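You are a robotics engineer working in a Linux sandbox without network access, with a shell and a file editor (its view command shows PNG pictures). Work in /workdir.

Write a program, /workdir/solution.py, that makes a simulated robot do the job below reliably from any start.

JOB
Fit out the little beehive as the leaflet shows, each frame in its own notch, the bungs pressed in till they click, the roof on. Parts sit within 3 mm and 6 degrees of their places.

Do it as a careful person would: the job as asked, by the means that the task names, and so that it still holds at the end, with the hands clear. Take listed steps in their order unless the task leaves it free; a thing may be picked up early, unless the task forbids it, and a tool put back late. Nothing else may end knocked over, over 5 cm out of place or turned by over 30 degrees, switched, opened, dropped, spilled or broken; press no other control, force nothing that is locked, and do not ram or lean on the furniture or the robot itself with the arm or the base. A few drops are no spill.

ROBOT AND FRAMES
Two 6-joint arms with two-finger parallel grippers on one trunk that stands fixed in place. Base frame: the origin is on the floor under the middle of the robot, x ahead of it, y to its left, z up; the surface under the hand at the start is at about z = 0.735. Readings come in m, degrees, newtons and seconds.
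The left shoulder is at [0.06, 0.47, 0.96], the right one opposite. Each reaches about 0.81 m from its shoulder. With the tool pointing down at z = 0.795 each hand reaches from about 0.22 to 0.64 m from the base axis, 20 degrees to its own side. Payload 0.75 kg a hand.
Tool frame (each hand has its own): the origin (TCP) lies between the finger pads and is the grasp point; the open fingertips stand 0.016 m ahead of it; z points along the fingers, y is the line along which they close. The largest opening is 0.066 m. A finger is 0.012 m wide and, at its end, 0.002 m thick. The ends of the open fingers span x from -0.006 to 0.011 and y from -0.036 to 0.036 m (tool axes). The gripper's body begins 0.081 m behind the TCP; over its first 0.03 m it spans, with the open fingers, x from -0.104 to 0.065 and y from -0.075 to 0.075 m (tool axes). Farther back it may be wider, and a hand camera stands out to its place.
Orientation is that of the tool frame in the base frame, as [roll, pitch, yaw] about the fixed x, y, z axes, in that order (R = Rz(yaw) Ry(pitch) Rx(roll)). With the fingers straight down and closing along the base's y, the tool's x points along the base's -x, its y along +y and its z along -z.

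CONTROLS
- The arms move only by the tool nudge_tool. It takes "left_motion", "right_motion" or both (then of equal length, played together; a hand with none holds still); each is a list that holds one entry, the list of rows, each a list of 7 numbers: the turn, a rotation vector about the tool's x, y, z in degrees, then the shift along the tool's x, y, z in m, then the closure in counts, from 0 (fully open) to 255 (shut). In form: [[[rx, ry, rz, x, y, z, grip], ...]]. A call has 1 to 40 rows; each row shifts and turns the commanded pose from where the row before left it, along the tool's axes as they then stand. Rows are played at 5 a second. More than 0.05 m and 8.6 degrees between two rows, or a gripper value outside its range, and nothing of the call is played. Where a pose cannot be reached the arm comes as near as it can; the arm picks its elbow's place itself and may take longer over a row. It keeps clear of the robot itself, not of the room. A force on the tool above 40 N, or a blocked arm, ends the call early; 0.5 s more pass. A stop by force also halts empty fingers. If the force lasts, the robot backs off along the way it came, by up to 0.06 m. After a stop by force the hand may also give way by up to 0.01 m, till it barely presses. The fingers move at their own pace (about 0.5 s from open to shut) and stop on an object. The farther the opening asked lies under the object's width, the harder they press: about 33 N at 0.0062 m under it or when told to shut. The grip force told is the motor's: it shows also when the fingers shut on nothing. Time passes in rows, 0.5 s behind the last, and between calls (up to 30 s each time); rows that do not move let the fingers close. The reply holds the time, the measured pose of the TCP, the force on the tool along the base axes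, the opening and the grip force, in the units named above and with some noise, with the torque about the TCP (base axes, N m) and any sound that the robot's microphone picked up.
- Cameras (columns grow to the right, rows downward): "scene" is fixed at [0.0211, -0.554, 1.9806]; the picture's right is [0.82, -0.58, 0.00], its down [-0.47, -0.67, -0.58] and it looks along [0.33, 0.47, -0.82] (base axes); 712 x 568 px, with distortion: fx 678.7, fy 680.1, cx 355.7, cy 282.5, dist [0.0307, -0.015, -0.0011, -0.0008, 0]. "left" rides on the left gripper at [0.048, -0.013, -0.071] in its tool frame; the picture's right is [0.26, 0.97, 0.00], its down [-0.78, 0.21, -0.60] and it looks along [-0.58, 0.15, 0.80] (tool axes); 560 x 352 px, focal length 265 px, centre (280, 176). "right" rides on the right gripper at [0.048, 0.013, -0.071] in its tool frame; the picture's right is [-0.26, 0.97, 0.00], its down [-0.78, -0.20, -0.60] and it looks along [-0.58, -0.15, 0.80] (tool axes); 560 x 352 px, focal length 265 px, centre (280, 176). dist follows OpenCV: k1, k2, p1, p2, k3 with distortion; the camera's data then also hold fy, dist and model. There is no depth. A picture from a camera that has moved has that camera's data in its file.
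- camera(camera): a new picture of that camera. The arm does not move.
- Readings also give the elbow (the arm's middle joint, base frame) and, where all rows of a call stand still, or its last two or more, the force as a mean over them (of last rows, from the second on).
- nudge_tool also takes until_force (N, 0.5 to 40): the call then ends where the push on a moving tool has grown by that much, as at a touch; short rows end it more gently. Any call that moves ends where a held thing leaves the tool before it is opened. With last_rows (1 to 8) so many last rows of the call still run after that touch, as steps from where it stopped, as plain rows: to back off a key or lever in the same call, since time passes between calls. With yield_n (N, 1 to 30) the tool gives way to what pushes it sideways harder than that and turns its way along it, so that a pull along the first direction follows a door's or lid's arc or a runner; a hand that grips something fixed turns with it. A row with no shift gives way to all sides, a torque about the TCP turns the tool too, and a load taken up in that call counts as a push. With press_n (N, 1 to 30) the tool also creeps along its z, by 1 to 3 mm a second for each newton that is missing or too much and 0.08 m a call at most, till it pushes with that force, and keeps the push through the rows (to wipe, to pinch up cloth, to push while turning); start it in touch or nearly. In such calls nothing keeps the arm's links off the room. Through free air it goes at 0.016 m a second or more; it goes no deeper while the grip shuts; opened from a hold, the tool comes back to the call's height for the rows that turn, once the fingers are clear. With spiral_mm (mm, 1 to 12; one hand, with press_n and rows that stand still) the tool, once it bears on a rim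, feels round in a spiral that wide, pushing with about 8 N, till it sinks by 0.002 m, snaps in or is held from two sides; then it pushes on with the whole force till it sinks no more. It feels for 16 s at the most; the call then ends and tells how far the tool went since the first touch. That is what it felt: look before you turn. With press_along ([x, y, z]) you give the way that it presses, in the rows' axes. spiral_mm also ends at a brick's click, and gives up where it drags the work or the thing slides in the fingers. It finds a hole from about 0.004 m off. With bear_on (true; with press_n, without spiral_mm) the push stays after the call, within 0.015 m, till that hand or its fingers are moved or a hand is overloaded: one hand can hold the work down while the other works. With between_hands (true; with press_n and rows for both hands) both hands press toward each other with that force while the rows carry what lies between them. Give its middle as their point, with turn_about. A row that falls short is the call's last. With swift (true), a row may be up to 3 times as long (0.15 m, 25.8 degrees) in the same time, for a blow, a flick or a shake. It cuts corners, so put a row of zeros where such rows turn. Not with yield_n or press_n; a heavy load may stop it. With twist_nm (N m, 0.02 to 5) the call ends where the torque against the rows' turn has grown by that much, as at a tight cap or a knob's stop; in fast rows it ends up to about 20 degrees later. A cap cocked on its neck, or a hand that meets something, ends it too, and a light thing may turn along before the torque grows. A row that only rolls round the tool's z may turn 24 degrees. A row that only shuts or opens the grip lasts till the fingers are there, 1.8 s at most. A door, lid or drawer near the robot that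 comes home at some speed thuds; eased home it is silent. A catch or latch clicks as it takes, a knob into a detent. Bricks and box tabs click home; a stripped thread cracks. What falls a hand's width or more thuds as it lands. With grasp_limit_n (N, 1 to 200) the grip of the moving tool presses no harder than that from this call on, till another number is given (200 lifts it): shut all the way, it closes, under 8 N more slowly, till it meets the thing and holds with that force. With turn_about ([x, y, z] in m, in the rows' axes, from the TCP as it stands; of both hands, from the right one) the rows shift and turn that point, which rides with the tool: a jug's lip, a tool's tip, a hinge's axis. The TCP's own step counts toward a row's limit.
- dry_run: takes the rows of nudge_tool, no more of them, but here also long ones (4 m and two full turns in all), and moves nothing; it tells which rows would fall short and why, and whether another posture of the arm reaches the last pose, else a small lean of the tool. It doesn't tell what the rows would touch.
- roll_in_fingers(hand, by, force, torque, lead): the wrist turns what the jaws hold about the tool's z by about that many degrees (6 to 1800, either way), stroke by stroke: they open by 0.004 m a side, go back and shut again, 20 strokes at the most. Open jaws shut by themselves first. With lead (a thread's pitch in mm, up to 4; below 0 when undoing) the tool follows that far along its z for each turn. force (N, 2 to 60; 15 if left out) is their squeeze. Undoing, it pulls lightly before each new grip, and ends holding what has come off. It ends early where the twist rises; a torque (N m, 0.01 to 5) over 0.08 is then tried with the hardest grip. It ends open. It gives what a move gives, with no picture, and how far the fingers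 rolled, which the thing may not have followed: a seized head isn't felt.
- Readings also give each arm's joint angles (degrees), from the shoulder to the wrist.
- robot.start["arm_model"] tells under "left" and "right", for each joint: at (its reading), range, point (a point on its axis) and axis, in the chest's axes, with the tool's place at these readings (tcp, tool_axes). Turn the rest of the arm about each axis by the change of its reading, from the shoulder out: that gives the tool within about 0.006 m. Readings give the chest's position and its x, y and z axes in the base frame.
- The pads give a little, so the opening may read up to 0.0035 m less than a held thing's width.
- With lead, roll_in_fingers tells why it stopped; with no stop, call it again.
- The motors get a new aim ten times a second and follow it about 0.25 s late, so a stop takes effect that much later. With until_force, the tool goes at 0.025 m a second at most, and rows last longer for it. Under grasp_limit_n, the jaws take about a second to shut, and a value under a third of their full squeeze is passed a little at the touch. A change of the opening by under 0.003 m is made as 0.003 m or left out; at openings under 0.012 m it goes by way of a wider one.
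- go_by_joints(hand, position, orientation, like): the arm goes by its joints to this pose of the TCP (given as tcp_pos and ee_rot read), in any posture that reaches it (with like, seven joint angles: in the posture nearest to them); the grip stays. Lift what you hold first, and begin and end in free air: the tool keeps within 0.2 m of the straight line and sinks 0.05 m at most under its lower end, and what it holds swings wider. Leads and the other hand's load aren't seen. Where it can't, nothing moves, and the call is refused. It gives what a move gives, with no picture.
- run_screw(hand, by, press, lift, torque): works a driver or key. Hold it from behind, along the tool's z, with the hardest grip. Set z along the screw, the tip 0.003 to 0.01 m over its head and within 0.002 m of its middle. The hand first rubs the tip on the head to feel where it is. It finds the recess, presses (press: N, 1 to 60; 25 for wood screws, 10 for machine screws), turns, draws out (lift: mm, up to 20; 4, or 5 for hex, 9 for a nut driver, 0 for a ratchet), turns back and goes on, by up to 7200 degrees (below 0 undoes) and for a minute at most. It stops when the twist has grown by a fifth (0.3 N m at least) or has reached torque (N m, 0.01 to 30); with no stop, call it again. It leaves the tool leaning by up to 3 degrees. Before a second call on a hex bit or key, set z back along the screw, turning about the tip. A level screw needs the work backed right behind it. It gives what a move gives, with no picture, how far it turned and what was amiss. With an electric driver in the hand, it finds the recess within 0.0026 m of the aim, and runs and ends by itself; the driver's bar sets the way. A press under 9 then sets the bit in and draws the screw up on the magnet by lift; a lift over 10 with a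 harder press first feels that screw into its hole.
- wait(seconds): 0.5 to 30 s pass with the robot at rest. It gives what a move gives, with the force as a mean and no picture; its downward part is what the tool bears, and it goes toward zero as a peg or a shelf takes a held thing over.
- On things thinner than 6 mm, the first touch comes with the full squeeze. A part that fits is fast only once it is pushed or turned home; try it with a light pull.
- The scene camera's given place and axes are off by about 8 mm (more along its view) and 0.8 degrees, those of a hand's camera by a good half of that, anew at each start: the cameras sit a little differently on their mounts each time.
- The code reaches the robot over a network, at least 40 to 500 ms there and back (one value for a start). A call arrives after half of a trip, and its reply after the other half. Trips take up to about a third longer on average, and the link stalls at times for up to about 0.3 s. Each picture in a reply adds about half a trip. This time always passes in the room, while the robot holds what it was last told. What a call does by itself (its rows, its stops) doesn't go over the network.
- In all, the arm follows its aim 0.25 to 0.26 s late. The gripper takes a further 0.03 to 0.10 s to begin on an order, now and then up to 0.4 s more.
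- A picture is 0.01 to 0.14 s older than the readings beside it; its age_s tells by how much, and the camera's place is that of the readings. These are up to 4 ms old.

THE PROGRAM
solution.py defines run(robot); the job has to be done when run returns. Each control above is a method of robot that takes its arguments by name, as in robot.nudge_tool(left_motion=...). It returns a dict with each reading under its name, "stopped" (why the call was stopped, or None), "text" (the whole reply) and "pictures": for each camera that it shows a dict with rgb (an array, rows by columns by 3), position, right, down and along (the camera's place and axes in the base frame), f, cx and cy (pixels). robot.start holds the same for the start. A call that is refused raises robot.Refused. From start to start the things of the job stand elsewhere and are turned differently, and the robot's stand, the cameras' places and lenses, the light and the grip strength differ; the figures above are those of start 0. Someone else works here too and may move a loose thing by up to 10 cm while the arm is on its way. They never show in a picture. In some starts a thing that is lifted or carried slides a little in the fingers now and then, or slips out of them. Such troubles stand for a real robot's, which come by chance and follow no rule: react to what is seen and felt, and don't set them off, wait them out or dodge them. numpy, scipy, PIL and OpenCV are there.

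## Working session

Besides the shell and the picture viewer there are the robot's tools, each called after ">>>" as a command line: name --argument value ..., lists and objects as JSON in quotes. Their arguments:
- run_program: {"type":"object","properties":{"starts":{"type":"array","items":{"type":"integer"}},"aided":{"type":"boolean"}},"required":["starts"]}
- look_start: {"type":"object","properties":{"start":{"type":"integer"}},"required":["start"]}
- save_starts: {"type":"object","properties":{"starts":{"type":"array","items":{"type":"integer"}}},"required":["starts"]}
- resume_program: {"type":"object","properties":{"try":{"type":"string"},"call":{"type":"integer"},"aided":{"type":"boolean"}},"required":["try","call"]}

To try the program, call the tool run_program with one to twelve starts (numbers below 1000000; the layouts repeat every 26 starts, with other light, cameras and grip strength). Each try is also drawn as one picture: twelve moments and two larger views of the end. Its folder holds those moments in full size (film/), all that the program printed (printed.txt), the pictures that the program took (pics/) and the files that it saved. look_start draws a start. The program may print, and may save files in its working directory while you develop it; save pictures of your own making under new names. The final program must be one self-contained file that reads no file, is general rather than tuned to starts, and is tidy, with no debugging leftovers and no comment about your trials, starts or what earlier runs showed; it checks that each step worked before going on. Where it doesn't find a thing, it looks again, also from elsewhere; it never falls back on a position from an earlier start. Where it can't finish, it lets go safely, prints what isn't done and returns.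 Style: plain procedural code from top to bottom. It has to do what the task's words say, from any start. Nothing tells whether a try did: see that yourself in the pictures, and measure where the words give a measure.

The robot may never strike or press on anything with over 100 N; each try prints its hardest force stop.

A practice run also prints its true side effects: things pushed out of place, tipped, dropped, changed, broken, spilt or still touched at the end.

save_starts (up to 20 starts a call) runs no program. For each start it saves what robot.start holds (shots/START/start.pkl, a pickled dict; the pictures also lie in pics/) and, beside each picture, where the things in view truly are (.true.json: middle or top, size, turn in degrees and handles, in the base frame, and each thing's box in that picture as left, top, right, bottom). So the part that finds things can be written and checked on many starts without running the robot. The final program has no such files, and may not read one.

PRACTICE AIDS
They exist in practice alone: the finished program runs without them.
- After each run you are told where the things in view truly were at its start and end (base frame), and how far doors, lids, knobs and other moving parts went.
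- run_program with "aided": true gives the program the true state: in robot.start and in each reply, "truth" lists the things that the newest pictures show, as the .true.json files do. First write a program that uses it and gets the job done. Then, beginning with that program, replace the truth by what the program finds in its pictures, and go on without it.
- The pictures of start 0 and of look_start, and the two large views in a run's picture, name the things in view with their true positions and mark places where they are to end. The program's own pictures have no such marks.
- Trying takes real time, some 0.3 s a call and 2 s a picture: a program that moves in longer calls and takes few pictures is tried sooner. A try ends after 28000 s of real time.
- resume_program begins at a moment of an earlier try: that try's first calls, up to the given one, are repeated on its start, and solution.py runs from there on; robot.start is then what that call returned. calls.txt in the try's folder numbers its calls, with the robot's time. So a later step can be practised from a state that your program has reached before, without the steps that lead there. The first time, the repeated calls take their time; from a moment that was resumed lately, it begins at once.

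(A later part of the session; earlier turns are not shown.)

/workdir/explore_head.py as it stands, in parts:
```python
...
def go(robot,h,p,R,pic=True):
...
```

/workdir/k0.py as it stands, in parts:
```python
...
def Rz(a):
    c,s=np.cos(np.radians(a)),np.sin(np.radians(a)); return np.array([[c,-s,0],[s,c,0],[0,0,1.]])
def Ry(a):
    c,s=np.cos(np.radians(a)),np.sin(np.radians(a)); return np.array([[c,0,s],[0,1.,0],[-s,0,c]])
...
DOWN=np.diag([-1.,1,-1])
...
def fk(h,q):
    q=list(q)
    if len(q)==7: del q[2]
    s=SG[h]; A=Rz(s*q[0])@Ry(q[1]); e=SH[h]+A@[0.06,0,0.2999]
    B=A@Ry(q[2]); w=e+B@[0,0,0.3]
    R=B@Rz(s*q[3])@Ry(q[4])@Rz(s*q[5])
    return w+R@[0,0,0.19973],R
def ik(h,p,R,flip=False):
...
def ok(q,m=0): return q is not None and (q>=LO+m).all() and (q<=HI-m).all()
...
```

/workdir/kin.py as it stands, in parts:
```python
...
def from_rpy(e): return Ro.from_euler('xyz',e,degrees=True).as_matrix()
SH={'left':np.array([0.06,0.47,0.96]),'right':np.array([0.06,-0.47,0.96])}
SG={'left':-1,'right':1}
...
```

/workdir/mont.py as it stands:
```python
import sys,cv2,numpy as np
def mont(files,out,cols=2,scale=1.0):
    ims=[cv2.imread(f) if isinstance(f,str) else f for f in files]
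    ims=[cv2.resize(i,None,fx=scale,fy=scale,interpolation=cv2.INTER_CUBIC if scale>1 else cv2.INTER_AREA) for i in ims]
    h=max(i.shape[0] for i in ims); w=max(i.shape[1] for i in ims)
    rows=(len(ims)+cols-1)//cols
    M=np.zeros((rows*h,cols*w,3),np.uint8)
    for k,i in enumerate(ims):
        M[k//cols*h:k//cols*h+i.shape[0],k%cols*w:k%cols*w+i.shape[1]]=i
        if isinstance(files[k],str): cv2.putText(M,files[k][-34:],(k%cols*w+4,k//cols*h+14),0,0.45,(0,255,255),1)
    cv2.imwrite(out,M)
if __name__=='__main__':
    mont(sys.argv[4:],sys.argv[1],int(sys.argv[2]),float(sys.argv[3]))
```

```bash
cd /workdir; cat runs/007_start18/printed.txt | head -38
```

```text
go left [0.53 0.1  0.97] [180.  35. 180.] -> [0.528, 0.1034, 0.9607] [179.0, 33.6, 179.8] [45.9, 34.2, 0.0, 65.0, -28.1, 59.9, 55.7] [ 46.1  33.7  64.5 -28.7  59.3  56.1] 2.5 None
[0. 0. 0.] err [-1.8  3.2 -9.1] dq [-0.2  0.5  0.4  0.5  0.6 -0.4] F [-8.6, 9.4, -0.6] 3.5 
[0. 0. 0.] err [-1.8  3.2 -9.1] dq [-0.2  0.5  0.4  0.5  0.6 -0.4] F [-8.6, 9.3, -0.5] 4.4 
[0. 0. 0.] err [-1.8  3.2 -9.1] dq [-0.2  0.5  0.4  0.5  0.6 -0.4] F [-9.6, 9.7, -1.4] 5.4 
t: 9.2
left_tcp_pos: [0.5282, 0.1032, 0.9609]
left_ee_rot: [179.0, 33.7, 179.8]
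left_wrist_force: [-8.9, 9.0, -1.3]
left_mean force: [-8.58, 9.3, -1.17]
left_torque: [0.09, 0.1, 0.05]
left_grip_width: 0.066
left_grip_force: 0.1
left_joint angles: [45.9, 34.2, 0.0, 64.9, -28.2, 59.9, 55.7]
left_elbow: [0.212, 0.3129, 1.175]
right_tcp_pos: [0.3839, -0.2584, 1.0732]
right_ee_rot: [-179.6, -0.5, -179.9]
right_wrist_force: [-0.4, -1.5, -0.6]
right_mean force: [-1.04, -1.13, -1.0]
right_torque: [0.09, -0.01, 0.07]
right_grip_width: 0.066
right_grip_force: 0.1
right_joint angles: [33.2, 5.9, 0.0, 80.2, 0.0, 94.6, 33.0]
right_elbow: [0.135, -0.4209, 1.2521]
chest position: [-0.0, -0.0, 0.9601]
chest axes: [[1.0, 0.0, 0.0], [0.0, 1.0, 0.0], [0.0, 0.0, 1.0]]
[0. 0. 3.] err [ -1.    2.6 -10.4] dq [-0.2  0.6  0.5  0.4  0.1 -0.1] F [-8.9, 9.1, -1.8] 10.2 
[0. 0. 3.] err [ -0.8   2.8 -11.4] dq [-0.2  0.7  0.5  0.4  0.2 -0. ] F [-8.2, 9.5, -2.0] 11.1 
[0. 0. 3.] err [ -0.5   2.3 -11.4] dq [-0.1  0.8  0.3  0.4  0.2 -0. ] F [-7.9, 9.5, -2.3] 12.0 
[0. 0. 3.] err [ -0.6   2.2 -12.2] dq [-0.1  1.   0.3  0.4  0.2 -0.1] F [-7.6, 9.2, -3.1] 13.0 
[ 0.  0. -3.] err [-0.7  2.2 -9. ] dq [-0.1  0.9 -0.2  0.5  0.6 -0.3] F [-5.8, 6.1, -0.7] 14.0 
[ 0.  0. -3.] err [ 0.   1.7 -5.7] dq [-0.1  0.7 -0.6  0.7  0.9 -0.5] F [-2.8, 1.2, 0.8] 14.9 
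[ 0.  0. -3.] err [ 0.5  0.6 -3.4] dq [-0.1  0.6 -0.8  0.7  0.8 -0.5] F [1.5, -2.6, 4.4] 15.9 
[ 0.  0. -3.] err [ 0.1  1.  -3.6] dq [-0.1  0.6 -0.6  0.6  0.7 -0.5] F [1.1, -0.9, 4.0] 16.8 
[0. 3. 0.] err [-1.  -0.7 -8.4] dq [-0.   1.1 -0.6  0.7  0.7 -0.5] F [3.5, -3.8, 4.1] 17.8 
[0. 3. 0.] err [ -1.1  -0.9 -13.2] dq [ 0.   1.5 -0.6  0.7  0.7 -0.4] F [4.6, -5.2, 2.1] 18.8 
[0. 3. 0.] err [ -1.3  -0.5 -18.8] dq [ 0.1  2.  -0.5  0.6  0.6 -0.4] F [7.2, -7.0, 1.2] 19.7 
[0. 3. 0.] err [ -1.2  -0.9 -22.8] dq [-0.   2.5 -0.7  0.6  0.7 -0.2] F [7.5, -9.9, 2.1] 20.7 
[ 0. -3.  0.] err [ -1.1   2.2 -22.9] dq [-0.2  2.   0.1  0.6  0.3 -0.4] F [-0.6, 0.1, -2.0] 21.6 
```

```bash
cd /workdir; cat k0.py explore_head.py > solution.py; cat >> solution.py <<'E'
def run(robot):
    rng=np.random.default_rng(int(robot.start['left_tcp_pos'][0]*1e4))
    cmd={}; D=[]
    for h,s in (('left',1),('right',-1)):
        p=np.array([0.45,s*0.3,1.0]); go(robot,h,p,DOWN,False); cmd[h]=(p,DOWN)
    for it in range(130):
        tg={}
        for h,s in (('left',1),('right',-1)):
            p0,R0=cmd[h]
            while True:
                if it%4==0:
                    p=np.array([rng.uniform(0.28,0.66),s*rng.uniform(0.13,0.5),rng.uniform(0.93,1.0)])
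                    R=Rz(-s*rng.uniform(-10,70))@Ry(-rng.uniform(0,50))@Rz(s*rng.uniform(-60,60))@DOWN
                else:
                    sc=rng.choice([0.003,0.008,0.02])
                    p=p0+rng.normal(size=3)*sc; R=Ro.from_rotvec(rng.normal(size=3)*sc*2).as_matrix()@R0
                q=ik(h,p,R)
                if ok(q,4) and q[2]>22 and q[4]>22 and 0.92<p[2]<1.02 and s*p[1]>0.12 and p[0]<0.67: break
            tg[h]=(p,R)
        n=max(int(np.ceil(max(np.linalg.norm(tg[h][0]-cmd[h][0])/0.02,np.degrees(Ro.from_matrix(cmd[h][1].T@tg[h][1]).magnitude())/5))) for h in tg)
        n=min(n,38)
        rows={};path={}
        for h in tg:
            p0,R0=cmd[h]; p,R=tg[h]; rv=Ro.from_matrix(R0.T@R).as_rotvec()/n; rows[h]=[]; Rc=R0; path[h]=[]
            for i in range(n):
                rows[h].append([*np.degrees(rv).tolist(),*(Rc.T@(p-p0)/n).tolist(),0]); Rc=Rc@Ro.from_rotvec(rv).as_matrix()
                path[h].append(ik(h,p0+(p-p0)*(i+1)/n,Rc))
            cmd[h]=tg[h]
        r=robot.nudge_tool(left_motion=[rows['left']],right_motion=[rows['right']])
        r2=robot.wait(seconds=0.5)
        D.append((dict(cmd),path,r,r2))
        if r['stopped'] or 'short' in r['text']: print(it,r['text'])
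    pickle.dump(D,open('dyn.pkl','wb'))
E
```

```text
(no output)
```

>>> run_program --starts '[18,3]'

```text
start 18: the program ran to its end; ended at 411 s after 262 calls; force stops 0; side effects: none; picture: runs/008_start18/film.png
truly, at the start (base frame, m): mating hive box middle [0.526, 0.015, 0.802], turned -90.0 degrees; honey frame middle [0.633, 0.358, 0.785], turned -90.0 degrees; foundation frame middle [0.633, 0.202, 0.785], turned -90.0 degrees; brood frame middle [0.633, 0.41, 0.785], turned -90.0 degrees; foundation frame middle [0.633, 0.254, 0.785], turned -90.0 degrees; honey frame middle [0.633, 0.306, 0.785], turned -90.0 degrees; queen excluder middle [0.455, -0.17, 0.787], turned -90.0 degrees; frame feeder middle [0.407, -0.236, 0.786], turned -73.0 degrees; landing board middle [0.391, -0.389, 0.754], turned 137.0 degrees; entrance block middle [0.485, -0.354, 0.766], turned -168.0 degrees; crown board middle [0.425, 0.34, 0.759], turned -60.0 degrees; hive roof middle [0.675, -0.358, 0.773], turned 178.0 degrees; feed hole bung middle [0.485, -0.3, 0.755], turned -90.0 degrees; feed hole bung middle [0.425, -0.3, 0.755], turned -90.0 degrees
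truly, at the end (base frame, m): mating hive box middle [0.526, 0.015, 0.802], turned -90.0 degrees; honey frame middle [0.633, 0.358, 0.785], turned -90.0 degrees; foundation frame middle [0.633, 0.202, 0.785], turned -90.0 degrees; brood frame middle [0.633, 0.41, 0.785], turned -90.0 degrees; foundation frame middle [0.633, 0.254, 0.785], turned -90.0 degrees; honey frame middle [0.633, 0.306, 0.785], turned -90.0 degrees; queen excluder middle [0.455, -0.17, 0.787], turned -90.0 degrees; frame feeder middle [0.407, -0.236, 0.786], turned -73.0 degrees; landing board middle [0.391, -0.389, 0.754], turned 137.0 degrees; entrance block middle [0.485, -0.354, 0.766], turned -168.0 degrees; crown board middle [0.425, 0.34, 0.759], turned -60.0 degrees; hive roof middle [0.675, -0.358, 0.773], turned 178.0 degrees; feed hole bung middle [0.485, -0.3, 0.755], turned -90.0 degrees; feed hole bung middle [0.425, -0.3, 0.755], turned -90.0 degrees; hive parts board middle [0.545, 0.015, 0.745], turned -90.0 degrees
 0.009 m and 2.0 degrees)
right_tcp_pos: [0.4657, -0.3764, 0.9562]
right_ee_rot: [179.5, 39.5, -153.5]
right_wrist_force: [-0.6, -0.7, -2.2]
right_torque: [0.09, 0.16, 0.05]
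right_grip_width: 0.066
right_grip_force: 0.1
right_joint angles: [6.9, -4.2, 0.0, 125.0, 31.7, 24.9, -44.8]
right_elbow: [0.0971, -0.4662, 1.2639]
left joints allow a turn about the tool's z of: [0.0, -350.0]
right joints allow a turn about the tool's z of: [220.0, -130.0]
chest position: [-0.0, -0.0, 0.9601]
chest axes: [[1.0, 0.0, 0.0], [0.0, 1.0, 0.0], [0.0, 0.0, 1.0]]
117 t: 370.2
left_tcp_pos: [0.2425, 0.2713, 0.925]
left_ee_rot: [-158.5, 14.5, -152.7]
left_wrist_force: [2.1, -0.1, -6.9]
left_torque: [-0.16, -0.14, -0.12]
left_grip_width: 0.066
left_grip_force: 0.1
left_joint angles: [55.3, -24.4, 0.0, 145.0, 162.2, -37.1, -88.1]
left_elbow: [0.0199, 0.5271, 1.2579]
right_tcp_pos: [0.4637, -0.5654, 1.0502]
right_ee_rot: [-125.9, 15.1, -48.6]
right_wrist_force: [0.7, -0.6, 2.9]
right_torque: [0.0, 0.01, 0.0]
right_grip_width: 0.066
right_grip_force: 0.1
right_joint angles: [-36.7, 6.0, 0.0, 101.2, 57.0, 79.3, -175.3]
right_elbow: [0.1329, -0.5239, 1.2521]
right hand out of reach, approached as far as the arm can: row 1 (row 1: joint 6 at its end (1 is at the shoulder); short by 0.011 m and 1.0 degrees)
left joints allow a turn about the tool's z of: [80.0, -260.0]
right joints allow a turn about the tool's z of: [350.0, 0.0]
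chest position: [-0.0, -0.0, 0.9601]
chest axes: [[1.0, 0.0, 0.0], [0.0, 1.0, 0.0], [0.0, 0.0, 1.0]]
118 t: 372.6
left_tcp_pos: [0.2361, 0.2689, 0.9293]
left_ee_rot: [-159.4, 14.1, -153.4]
left_wrist_force: [1.7, -0.9, -6.2]
left_torque: [-0.15, -0.12, -0.07]
left_grip_width: 0.066
left_grip_force: 0.1
left_joint angles: [56.7, -24.9, 0.0, 144.2, 163.1, -39.5, -88.2]
left_elbow: [0.0199, 0.531, 1.257]
right_tcp_pos: [0.458, -0.5524, 1.0431]
right_ee_rot: [-125.8, 16.4, -48.5]
right_wrist_force: [6.8, -7.4, -0.3]
right_torque: [0.06, 0.11, 0.15]
right_grip_width: 0.066
right_grip_force: 0.1
right_joint angles: [-35.7, 4.8, 0.0, 104.4, 57.7, 78.3, -175.5]
right_elbow: [0.128, -0.5189, 1.2539]
right hand out of reach, approached as far as the arm can: row 2 (row 2: joint 6 at its end (1 is at the shoulder); short by 0.018 m and 2.0 degrees)
left joints allow a turn about the tool's z of: [80.0, -260.0]
right joints allow a turn about the tool's z of: [350.0, 0.0]
chest position: [-0.0, -0.0, 0.9601]
chest axes: [[1.0, 0.0, 0.0], [0.0, 1.0, 0.0], [0.0, 0.0, 1.0]]

start 3: the program ran to its end; ended at 358 s after 262 calls; force stops 0; side effects: none; picture: runs/008_start3/film.png
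truly, at the start (base frame, m): mating hive box middle [0.526, -0.035, 0.802], turned -90.0 degrees; honey frame middle [0.633, 0.308, 0.785], turned -90.0 degrees; foundation frame middle [0.633, 0.152, 0.785], turned -90.0 degrees; brood frame middle [0.633, 0.36, 0.785], turned -90.0 degrees; foundation frame middle [0.633, 0.204, 0.785], turned -90.0 degrees; honey frame middle [0.633, 0.256, 0.785], turned -90.0 degrees; queen excluder middle [0.455, -0.22, 0.787], turned -90.0 degrees; frame feeder middle [0.455, -0.285, 0.786], turned -90.0 degrees; landing board middle [0.42, -0.472, 0.754], turned 135.0 degrees; entrance block middle [0.49, -0.42, 0.766], turned -90.0 degrees; crown board middle [0.467, 0.26, 0.759], turned -90.0 degrees; hive roof middle [0.703, -0.379, 0.773], turned -6.0 degrees; feed hole bung middle [0.496, -0.362, 0.755], turned -2.0 degrees; feed hole bung middle [0.296, -0.459, 0.746], turned -33.0 degrees; hive parts board middle [0.545, -0.035, 0.745], turned -90.0 degrees
truly, at the end (base frame, m): mating hive box middle [0.526, -0.035, 0.802], turned -90.0 degrees; honey frame middle [0.633, 0.308, 0.785], turned -90.0 degrees; foundation frame middle [0.633, 0.152, 0.785], turned -90.0 degrees; brood frame middle [0.633, 0.36, 0.785], turned -90.0 degrees; foundation frame middle [0.633, 0.204, 0.785], turned -90.0 degrees; honey frame middle [0.633, 0.256, 0.785], turned -90.0 degrees; queen excluder middle [0.455, -0.22, 0.787], turned -90.0 degrees; frame feeder middle [0.455, -0.285, 0.786], turned -90.0 degrees; landing board middle [0.42, -0.472, 0.754], turned 135.0 degrees; entrance block middle [0.49, -0.42, 0.766], turned -90.0 degrees; crown board middle [0.467, 0.26, 0.759], turned -90.0 degrees; hive roof middle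 [0.703, -0.379, 0.773], turned -6.0 degrees; feed hole bung middle [0.496, -0.362, 0.755], turned -2.0 degrees; feed hole bung middle [0.296, -0.459, 0.746], turned -33.0 degrees; hive parts board middle [0.545, -0.035, 0.745], turned -90.0 degrees; beehive leaflet middle [0.82, -0.035, 0.868], turned -90.0 degrees
go left [0.45 0.3  1.  ] [180.   0. 180.] -> [0.4463, 0.3038, 0.9943] [179.6, -1.2, 179.9] [23.2, 13.6, 0.0, 84.8, 0.1, 82.9, 23.0] [23.6 13.4 83.9 -0.  82.7 23.6] 1.8 None
go right [ 0.45 -0.3   1.  ] [180.   0. 180.] -> [0.4451, -0.3004, 0.9953] [-179.4, -1.1, 179.8] [23.8, 13.6, 0.0, 84.6, -0.1, 83.1, 24.0] [23.6 13.4 83.9  0.  82.7 23.6] 2.9 None
```

```bash
cd /workdir; python3 -c "import matplotlib; print(matplotlib.__version__)"; python3 -c "import numba"; python3 -c "import mujoco"; which gcc cc g++; pip list 2>/dev/null | head -40; cat > dyn.py <<'E'
import pickle,sys
from kin import *
np.set_printoptions(suppress=True,linewidth=200,precision=3)
def axes(h,q):
    s=SG[h]; A0=Rz(s*q[0]); A=A0@Ry(q[1]); e=SH[h]+A@[0.06,0,0.2999]; B=A@Ry(q[2]); w=e+B@[0,0,0.3]; C=B@Rz(s*q[3]); R=C@Ry(q[4])@Rz(s*q[5]); p=w+R[:,2]*0.19973
    ax=[s*np.array([0,0,1.]),A0[:,1],A0[:,1],s*B[:,2],C[:,1],s*R[:,2]]; pt=[SH[h],SH[h],e,w,w,w]
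    return np.array(ax),np.array(pt),p,R
def jac(h,q):
    ax,pt,p,R=axes(h,q); return np.vstack([np.cross(ax,p-pt).T,ax.T])
for f,N in (('runs/008_start3/dyn.pkl',130),('runs/008_start18/dyn.pkl',60)):
  D=pickle.load(open(f,'rb'))[:N]
  for h in SH:
    E=[];T=[];G=[];DQ=[];qp=None;S=[]
    for cmd,path,r,r2 in D:
        qc=ik(h,*cmd[h]); q=np.delete(r2[h+'_joint angles'],2); q1=np.delete(r[h+'_joint angles'],2)
        if abs(q-qc).max()>6: break
        J=jac(h,q); T.append(J.T@np.r_[r2[h+'_mean force'],r2[h+'_torque']]); E.append(q-qc); S.append(q-q1)
        ax,pt,p,R=axes(h,q); cg=pt[3]+R[:,2]*0.1
        G.append([np.cross(ax[j],cg-pt[j])[2]*-1 for j in range(6)])
    E,T,G,S=map(np.array,(E,T,G,S)); print(f,h,len(E),'settle',S.std(0),abs(S).max(0))
    for j in range(6):
        A=np.c_[T[:,j],G[:,j],np.ones(len(E))]; c=np.linalg.lstsq(A,E[:,j],rcond=None)[0]
        print(j,'e range',np.percentile(E[:,j],[2,20,80,98]),'tau',np.percentile(T[:,j],[2,20,80,98]),'fit',c,'res',(E[:,j]-A@c).std().round(3))
E
python3 dyn.py
```

```text
runs/008_start3/dyn.pkl left 130 settle [0.107 0.1   0.122 0.16  0.127 0.155] [0.4 0.5 0.5 0.8 0.5 0.6]
0 e range [-0.721 -0.176  0.192  0.349] tau [-0.806 -0.205  0.282  0.698] fit [ 0.315  0.    -0.004] res 0.215
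1 e range [-0.014  0.209  1.716  2.47 ] tau [-1.262 -0.329  1.088  2.34 ] fit [-0.078  1.238  0.616] res 0.73
2 e range [-0.543 -0.229  0.838  1.167] tau [-3.295 -2.449  2.946  4.297] fit [ 0.159  2.786 -0.602] res 0.393
3 e range [-0.584 -0.198  0.364  0.98 ] tau [-0.411 -0.146  0.112  0.437] fit [-0.181  2.791  0.143] res 0.39
4 e range [-0.63  -0.231  0.261  0.755] tau [-2.426 -1.368  1.52   3.405] fit [-0.011  2.559 -0.036] res 0.336
5 e range [-1.72  -0.721  0.015  0.533] tau [-0.064 -0.031  0.035  0.078] fit [-0.585  0.    -0.345] res 0.514
runs/008_start3/dyn.pkl right 130 settle [0.07  0.088 0.164 0.119 0.123 0.129] [0.3 0.3 0.7 0.6 0.5 0.6]
0 e range [-0.48  -0.26   0.098  0.356] tau [-1.049 -0.259  0.415  1.392] fit [ 0.124  0.    -0.091] res 0.196
1 e range [-0.174  0.444  2.185  2.893] tau [-1.486 -0.095  0.995  2.359] fit [-0.029  1.656  0.621] res 0.883
2 e range [-0.936 -0.43   0.448  0.816] tau [-3.173 -2.399  2.752  3.774] fit [ 0.107 -0.074 -0.029] res 0.423
3 e range [-0.946 -0.475  0.286  0.884] tau [-0.44  -0.137  0.122  0.508] fit [-0.036 16.929 -0.028] res 0.255
4 e range [-0.183  0.208  0.802  1.269] tau [-2.291 -1.487  1.601  3.391] fit [-0.034  6.115  0.401] res 0.331
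5 e range [-1.088 -0.524  0.241  0.865] tau [-0.06  -0.019  0.034  0.076] fit [ 1.853  0.    -0.126] res 0.475
runs/008_start18/dyn.pkl left 60 settle [0.101 0.091 0.131 0.118 0.11  0.135] [0.4 0.3 0.6 0.5 0.4 0.6]
0 e range [-0.196 -0.033  0.32   0.624] tau [-1.012 -0.38   0.229  1.118] fit [0.069 0.    0.15 ] res 0.199
1 e range [-0.079  0.146  1.773  2.97 ] tau [-1.675 -0.872  0.927  2.353] fit [-0.109  2.316  0.162] res 0.832
2 e range [-0.905 -0.509  0.501  0.956] tau [-2.922 -2.448  2.761  4.243] fit [ 0.177 -2.387  0.697] res 0.3
3 e range [-1.33  -0.415  0.148  1.276] tau [-0.326 -0.095  0.121  0.344] fit [-0.294 18.049  0.009] res 0.375
4 e range [-0.301  0.004  0.63   1.118] tau [-2.444 -1.345  1.461  3.473] fit [-0.071 10.622  0.147] res 0.317
5 e range [-1.37  -0.225  0.476  1.177] tau [-0.062 -0.032  0.02   0.057] fit [-1.764  0.     0.088] res 0.54
runs/008_start18/dyn.pkl right 60 settle [0.066 0.074 0.111 0.108 0.087 0.088] [0.2 0.3 0.4 0.3 0.2 0.3]
0 e range [-0.51  -0.187  0.208  0.309] tau [-0.611 -0.234  0.458  0.944] fit [ 0.292  0.    -0.009] res 0.188
1 e range [-0.116  0.119  1.819  3.006] tau [-1.514 -0.481  0.517  1.22 ] fit [-0.134  2.58  -0.043] res 0.899
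2 e range [-0.616 -0.137  0.624  0.985] tau [-3.591 -2.314  2.585  2.905] fit [ 0.154 -2.121  0.88 ] res 0.263
3 e range [-0.35  -0.056  0.433  0.951] tau [-0.322 -0.162  0.067  0.207] fit [-0.017  9.749  0.254] res 0.262
4 e range [-0.332 -0.092  0.45   0.829] tau [-2.918 -1.385  1.515  1.985] fit [-0.062 -1.563  0.252] res 0.303
5 e range [-1.1   -0.591  0.062  0.336] tau [-0.063 -0.038  0.037  0.075] fit [ 1.871 -0.    -0.296] res 0.379Traceback (most recent call last):
  File "<string>", line 1, in <module>
    import matplotlib; print(matplotlib.__version__)
    ^^^^^^^^^^^^^^^^^
ModuleNotFoundError: No module named 'matplotlib'
Traceback (most recent call last):
  File "<string>", line 1, in <module>
    import numba
ModuleNotFoundError: No module named 'numba'
which: no gcc in (/usr/local/sbin:/usr/local/bin:/usr/sbin:/usr/bin:/sbin:/bin)
which: no cc in (/usr/local/sbin:/usr/local/bin:/usr/sbin:/usr/bin:/sbin:/bin)
which: no g++ in (/usr/local/sbin:/usr/local/bin:/usr/sbin:/usr/bin:/sbin:/bin)
```

```bash
cd /workdir; cat > plot.py <<'E'
import cv2,numpy as np
def scatter(x,y,c=None,title='',size=(330,260),line=False):
    W,H=size; im=np.full((H,W,3),255,np.uint8); x=np.asarray(x,float); y=np.asarray(y,float)
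    x0,x1,y0,y1=x.min(),x.max()+1e-9,y.min(),y.max()+1e-9
    X=lambda v:int(35+(v-x0)/(x1-x0)*(W-45)); Y=lambda v:int(H-20-(v-y0)/(y1-y0)*(H-40))
    if x0<0<x1: cv2.line(im,(X(0),0),(X(0),H),(200,200,200))
    if y0<0<y1: cv2.line(im,(0,Y(0)),(W,Y(0)),(200,200,200))
    cols=[(255,0,0),(0,0,255),(0,160,0),(0,160,255),(160,0,160),(100,100,100)]
    for i in range(len(x)):
        cv2.circle(im,(X(x[i]),Y(y[i])),2,cols[int(c[i])%6] if c is not None else cols[0],-1)
        if line and i: cv2.line(im,(X(x[i-1]),Y(y[i-1])),(X(x[i]),Y(y[i])),(150,150,150))
    for t,p in ((title,(60,12)),(f'{y1:.2f}',(0,24)),(f'{y0:.2f}',(0,H-22)),(f'{x0:.2f}',(30,H-4)),(f'{x1:.2f}',(W-45,H-4))): cv2.putText(im,t,p,0,0.4,(0,0,0))
    return im
E
cat > dyn2.py <<'E'
import pickle
from kin import *
from plot import *
from mont import mont
ims=[]
D=pickle.load(open('runs/008_start3/dyn.pkl','rb'))
for h in SH:
    QC=np.array([ik(h,*d[0][h]) for d in D]); Q=np.array([np.delete(d[3][h+'_joint angles'],2) for d in D])
    for j in range(6):
        dq=np.clip(np.diff(Q[:,j]),-4,4)
        ims.append(scatter(dq,(Q-QC)[1:,j],np.arange(1,len(Q))%4==0,f'{h} {j} e vs dq'))
mont(ims,'v/a.png',6,1)
E
python3 dyn2.py
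```

```text
(no output)
```

View /workdir/v/a.png

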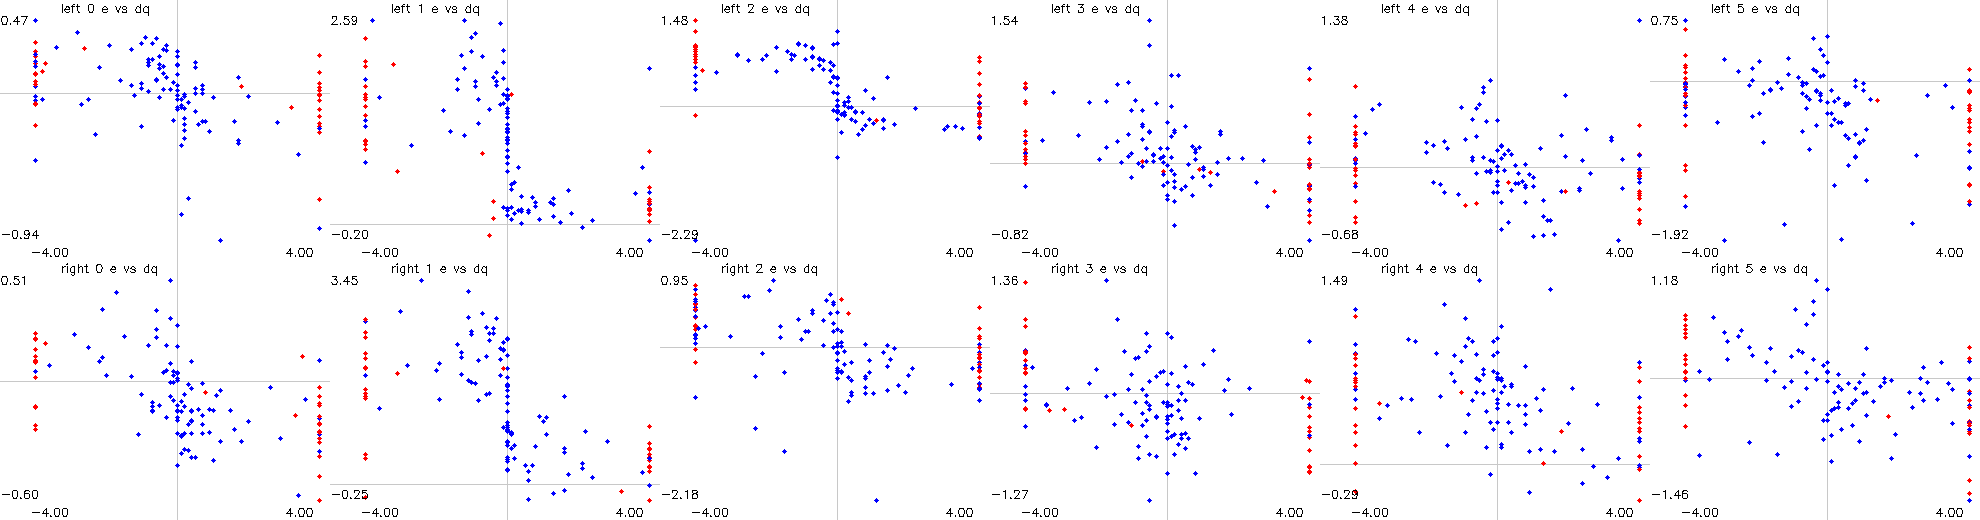

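```bash
cd /workdir; cat > dyn2.py <<'E'
import pickle
from kin import *
from plot import *
from mont import mont
ims=[]
D=pickle.load(open('runs/008_start3/dyn.pkl','rb'))
for h in SH:
    QC=np.array([ik(h,*d[0][h]) for d in D]); Q=np.array([np.delete(d[3][h+'_joint angles'],2) for d in D])
    EP=np.array([d[3][h+'_tcp_pos']-d[0][h][0] for d in D])*1000
    ER=np.array([Ro.from_matrix(from_rpy(d[3][h+'_ee_rot'])@d[0][h][1].T).as_rotvec(degrees=True) for d in D])
    for j in range(6):
        ims.append(scatter(np.arange(len(Q)),np.c_[EP,ER][:,j],np.arange(0,len(Q))%4==0,f'{h} {j} cart err',line=True))
    for j in range(6):
        ims.append(scatter(np.arange(len(Q)),(Q-QC)[:,j],np.arange(0,len(Q))%4==0,f'{h} {j} joint err',line=True))
mont(ims,'v/a.png',6,1)
E
python3 dyn2.py
```

```text
(no output)
```

View /workdir/v/a.png

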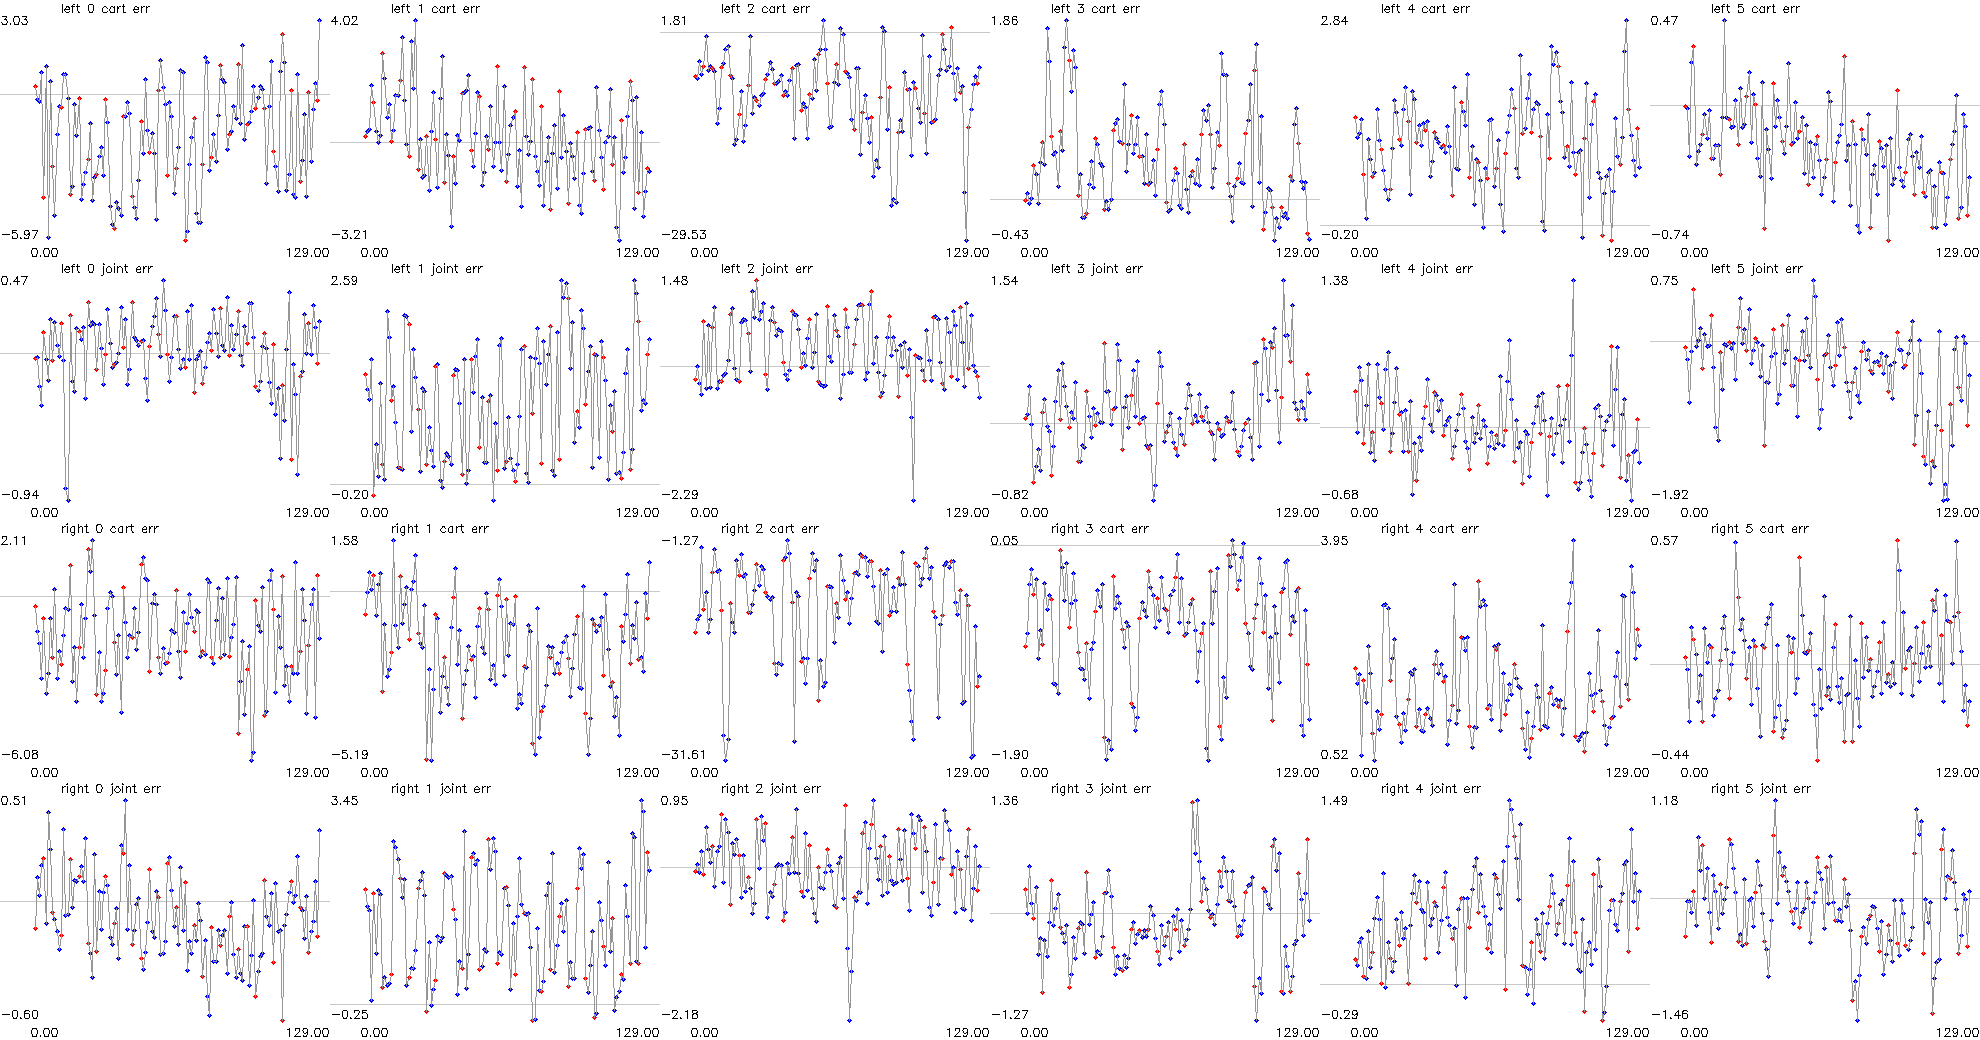

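```bash
cd /workdir; python3 - <<'E'
import cv2,numpy as np
from scipy.ndimage import maximum_filter,minimum_filter
for s in range(26):
    o=[]
    for c in ('left','right','scene'):
        im=cv2.imread(f'shots/{s}/pics/000_{c}.png'); g=cv2.cvtColor(im,cv2.COLOR_BGR2GRAY).astype(np.float32)
        gx=cv2.Sobel(g,-1,1,0,ksize=1)/2; gy=cv2.Sobel(g,-1,0,1,ksize=1)/2; m=np.hypot(gx,gy)
        con=maximum_filter(g,9)-minimum_filter(g,9); k=(con>100)&(m==maximum_filter(m,5))
        noise=np.median(abs(g-cv2.GaussianBlur(g,(0,0),1)))
        o.append('%s w%.1f n%.1f mean%s'%(c,np.median(con[k]/m[k]),noise,im.reshape(-1,3).mean(0).round()[::-1]))
    print(s,*o)
E
```

```text
0 left w2.1 n0.7 mean[124. 116. 101.] right w2.2 n1.4 mean[133. 120. 103.] scene w2.2 n1.2 mean[131. 114.  96.]
1 left w2.1 n1.3 mean[87. 74. 55.] right w2.0 n1.8 mean[134. 121.  95.] scene w2.0 n1.4 mean[110. 100.  81.]
2 left w2.1 n0.9 mean[120. 108.  91.] right w2.0 n1.7 mean[114. 103.  85.] scene w2.1 n1.7 mean[132. 117.  95.]
3 left w2.1 n1.3 mean[117.  89.  63.] right w2.0 n1.5 mean[126. 119. 102.] scene w2.1 n1.9 mean[141. 118.  94.]
4 left w2.0 n1.1 mean[104.  73.  48.] right w2.2 n1.6 mean[112. 100.  83.] scene w2.2 n1.2 mean[118. 102.  80.]
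5 left w2.2 n1.3 mean[132. 105.  74.] right w2.7 n1.0 mean[125. 116.  97.] scene w2.2 n1.7 mean[138. 127. 107.]
6 left w2.1 n1.1 mean[87. 70. 50.] right w2.1 n0.8 mean[129. 118.  96.] scene w2.3 n1.3 mean[143. 126. 103.]
7 left w2.0 n1.6 mean[126. 111.  90.] right w2.7 n0.8 mean[130. 116.  96.] scene w2.4 n1.2 mean[133. 113.  89.]
8 left w2.6 n0.8 mean[105.  81.  54.] right w2.1 n1.4 mean[143. 128. 117.] scene w2.2 n1.3 mean[135. 110.  83.]
9 left w2.7 n1.2 mean[122.  97.  71.] right w2.0 n0.8 mean[111. 107.  95.] scene w2.1 n1.7 mean[138. 120. 102.]
10 left w2.1 n1.9 mean[119.  94.  66.] right w2.3 n1.3 mean[144. 123.  94.] scene w2.3 n1.7 mean[122. 110.  90.]
11 left w2.0 n1.4 mean[126.  94.  65.] right w2.0 n0.8 mean[140. 128. 103.] scene w2.1 n1.1 mean[156. 135. 109.]
12 left w2.0 n0.9 mean[153. 133. 109.] right w2.4 n1.0 mean[116. 108.  92.] scene w2.2 n1.8 mean[149. 135. 113.]
13 left w3.1 n1.1 mean[110.  89.  63.] right w2.2 n1.4 mean[111. 103.  86.] scene w2.0 n1.9 mean[109.  96.  77.]
14 left w2.1 n1.6 mean[105.  81.  56.] right w2.1 n0.9 mean[115. 106.  89.] scene w2.0 n1.8 mean[111. 102.  86.]
15 left w2.1 n1.3 mean[111.  85.  56.] right w2.5 n0.7 mean[100.  90.  70.] scene w2.2 n0.9 mean[136. 115.  88.]
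16 left w2.2 n1.1 mean[99. 81. 58.] right w2.2 n0.8 mean[115. 109.  90.] scene w2.4 n1.3 mean[120. 107.  86.]
17 left w2.7 n1.1 mean[123. 100.  76.] right w2.2 n1.4 mean[126. 118. 104.] scene w1.9 n1.2 mean[174. 158. 135.]
18 left w2.8 n0.9 mean[106.  86.  64.] right w2.0 n1.0 mean[127. 117. 100.] scene w2.1 n1.7 mean[148. 133. 111.]
19 left w2.5 n1.2 mean[95. 72. 50.] right w3.0 n1.0 mean[115. 100.  81.] scene w2.2 n1.7 mean[114.  97.  77.]
20 left w2.0 n1.3 mean[130. 114.  90.] right w2.1 n0.7 mean[121. 112.  94.] scene w2.3 n0.9 mean[132. 111.  87.]
21 left w2.1 n1.2 mean[123. 112.  95.] right w2.1 n1.3 mean[143. 133. 114.] scene w2.2 n1.7 mean[116. 103.  91.]
22 left w2.6 n1.4 mean[145. 132. 111.] right w2.8 n1.2 mean[143. 127. 106.] scene w2.2 n1.1 mean[139. 124. 103.]
23 left w2.7 n1.4 mean[126. 101.  77.] right w2.6 n1.0 mean[119. 112.  99.] scene w2.1 n1.8 mean[120. 104.  86.]
24 left w2.1 n1.3 mean[102.  73.  48.] right w2.1 n0.8 mean[112.  95.  74.] scene w2.2 n1.7 mean[122. 100.  75.]
25 left w2.3 n1.4 mean[134. 111.  87.] right w2.3 n1.4 mean[151. 151. 138.] scene w2.0 n1.2 mean[141. 138. 126.]
```

```bash
cd /workdir; cat k0.py explore_head.py > solution.py; cat >> solution.py <<'E'
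def rows_for(h,q0,qs,grip=0):
    p0,R0=fk(h,q0); rows=[]
    for q in qs:
        p,R=fk(h,q); rows.append([*Ro.from_matrix(R0.T@R).as_rotvec(degrees=True).tolist(),*(R0.T@(p-p0)).tolist(),grip]); p0,R0=p,R
    return rows
def run(robot):
    rng=np.random.default_rng(int(robot.start['left_tcp_pos'][0]*1e4))
    D=[]
    for it in range(14):
        Q={}
        for h,s in (('left',1),('right',-1)):
            while True:
                p=np.array([rng.uniform(0.28,0.68),s*rng.uniform(0.13,0.5),rng.uniform(0.96,1.02)])
                R=Rz(-s*rng.uniform(-10,70))@Ry(-rng.uniform(0,50))@Rz(s*rng.uniform(-60,60))@DOWN
                q=ik(h,p,R)
                if ok(q,6) and q[2]>25 and q[4]>28 and abs(q[5])<140: break
            go(robot,h,p,R,False); Q[h]=q
        Q0=dict(Q); sg=np.array([1,1,-1,1,1,1.])
        seq=[(2,6),(-2,6)]+([(-2+0.4*i,2) for i in range(1,11)]+[(2-0.4*i,2) for i in range(1,11)] if it<2 else [(2,2),(-2,2)])
        for a,n in seq:
            rows={}
            for h in Q:
                q=Q0[h]+a*sg*[0.5,1.3,1,1,1,1]; rows[h]=rows_for(h,Q[h],np.linspace(Q[h],q,n+1)[1:]); Q[h]=q
            r=robot.nudge_tool(left_motion=[rows['left']],right_motion=[rows['right']])
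            r2=robot.wait(seconds=0.5)
            D.append((it,a,n,dict(Q),r,r2))
    pickle.dump(D,open('dyn.pkl','wb'))
E
```

```text
(no output)
```

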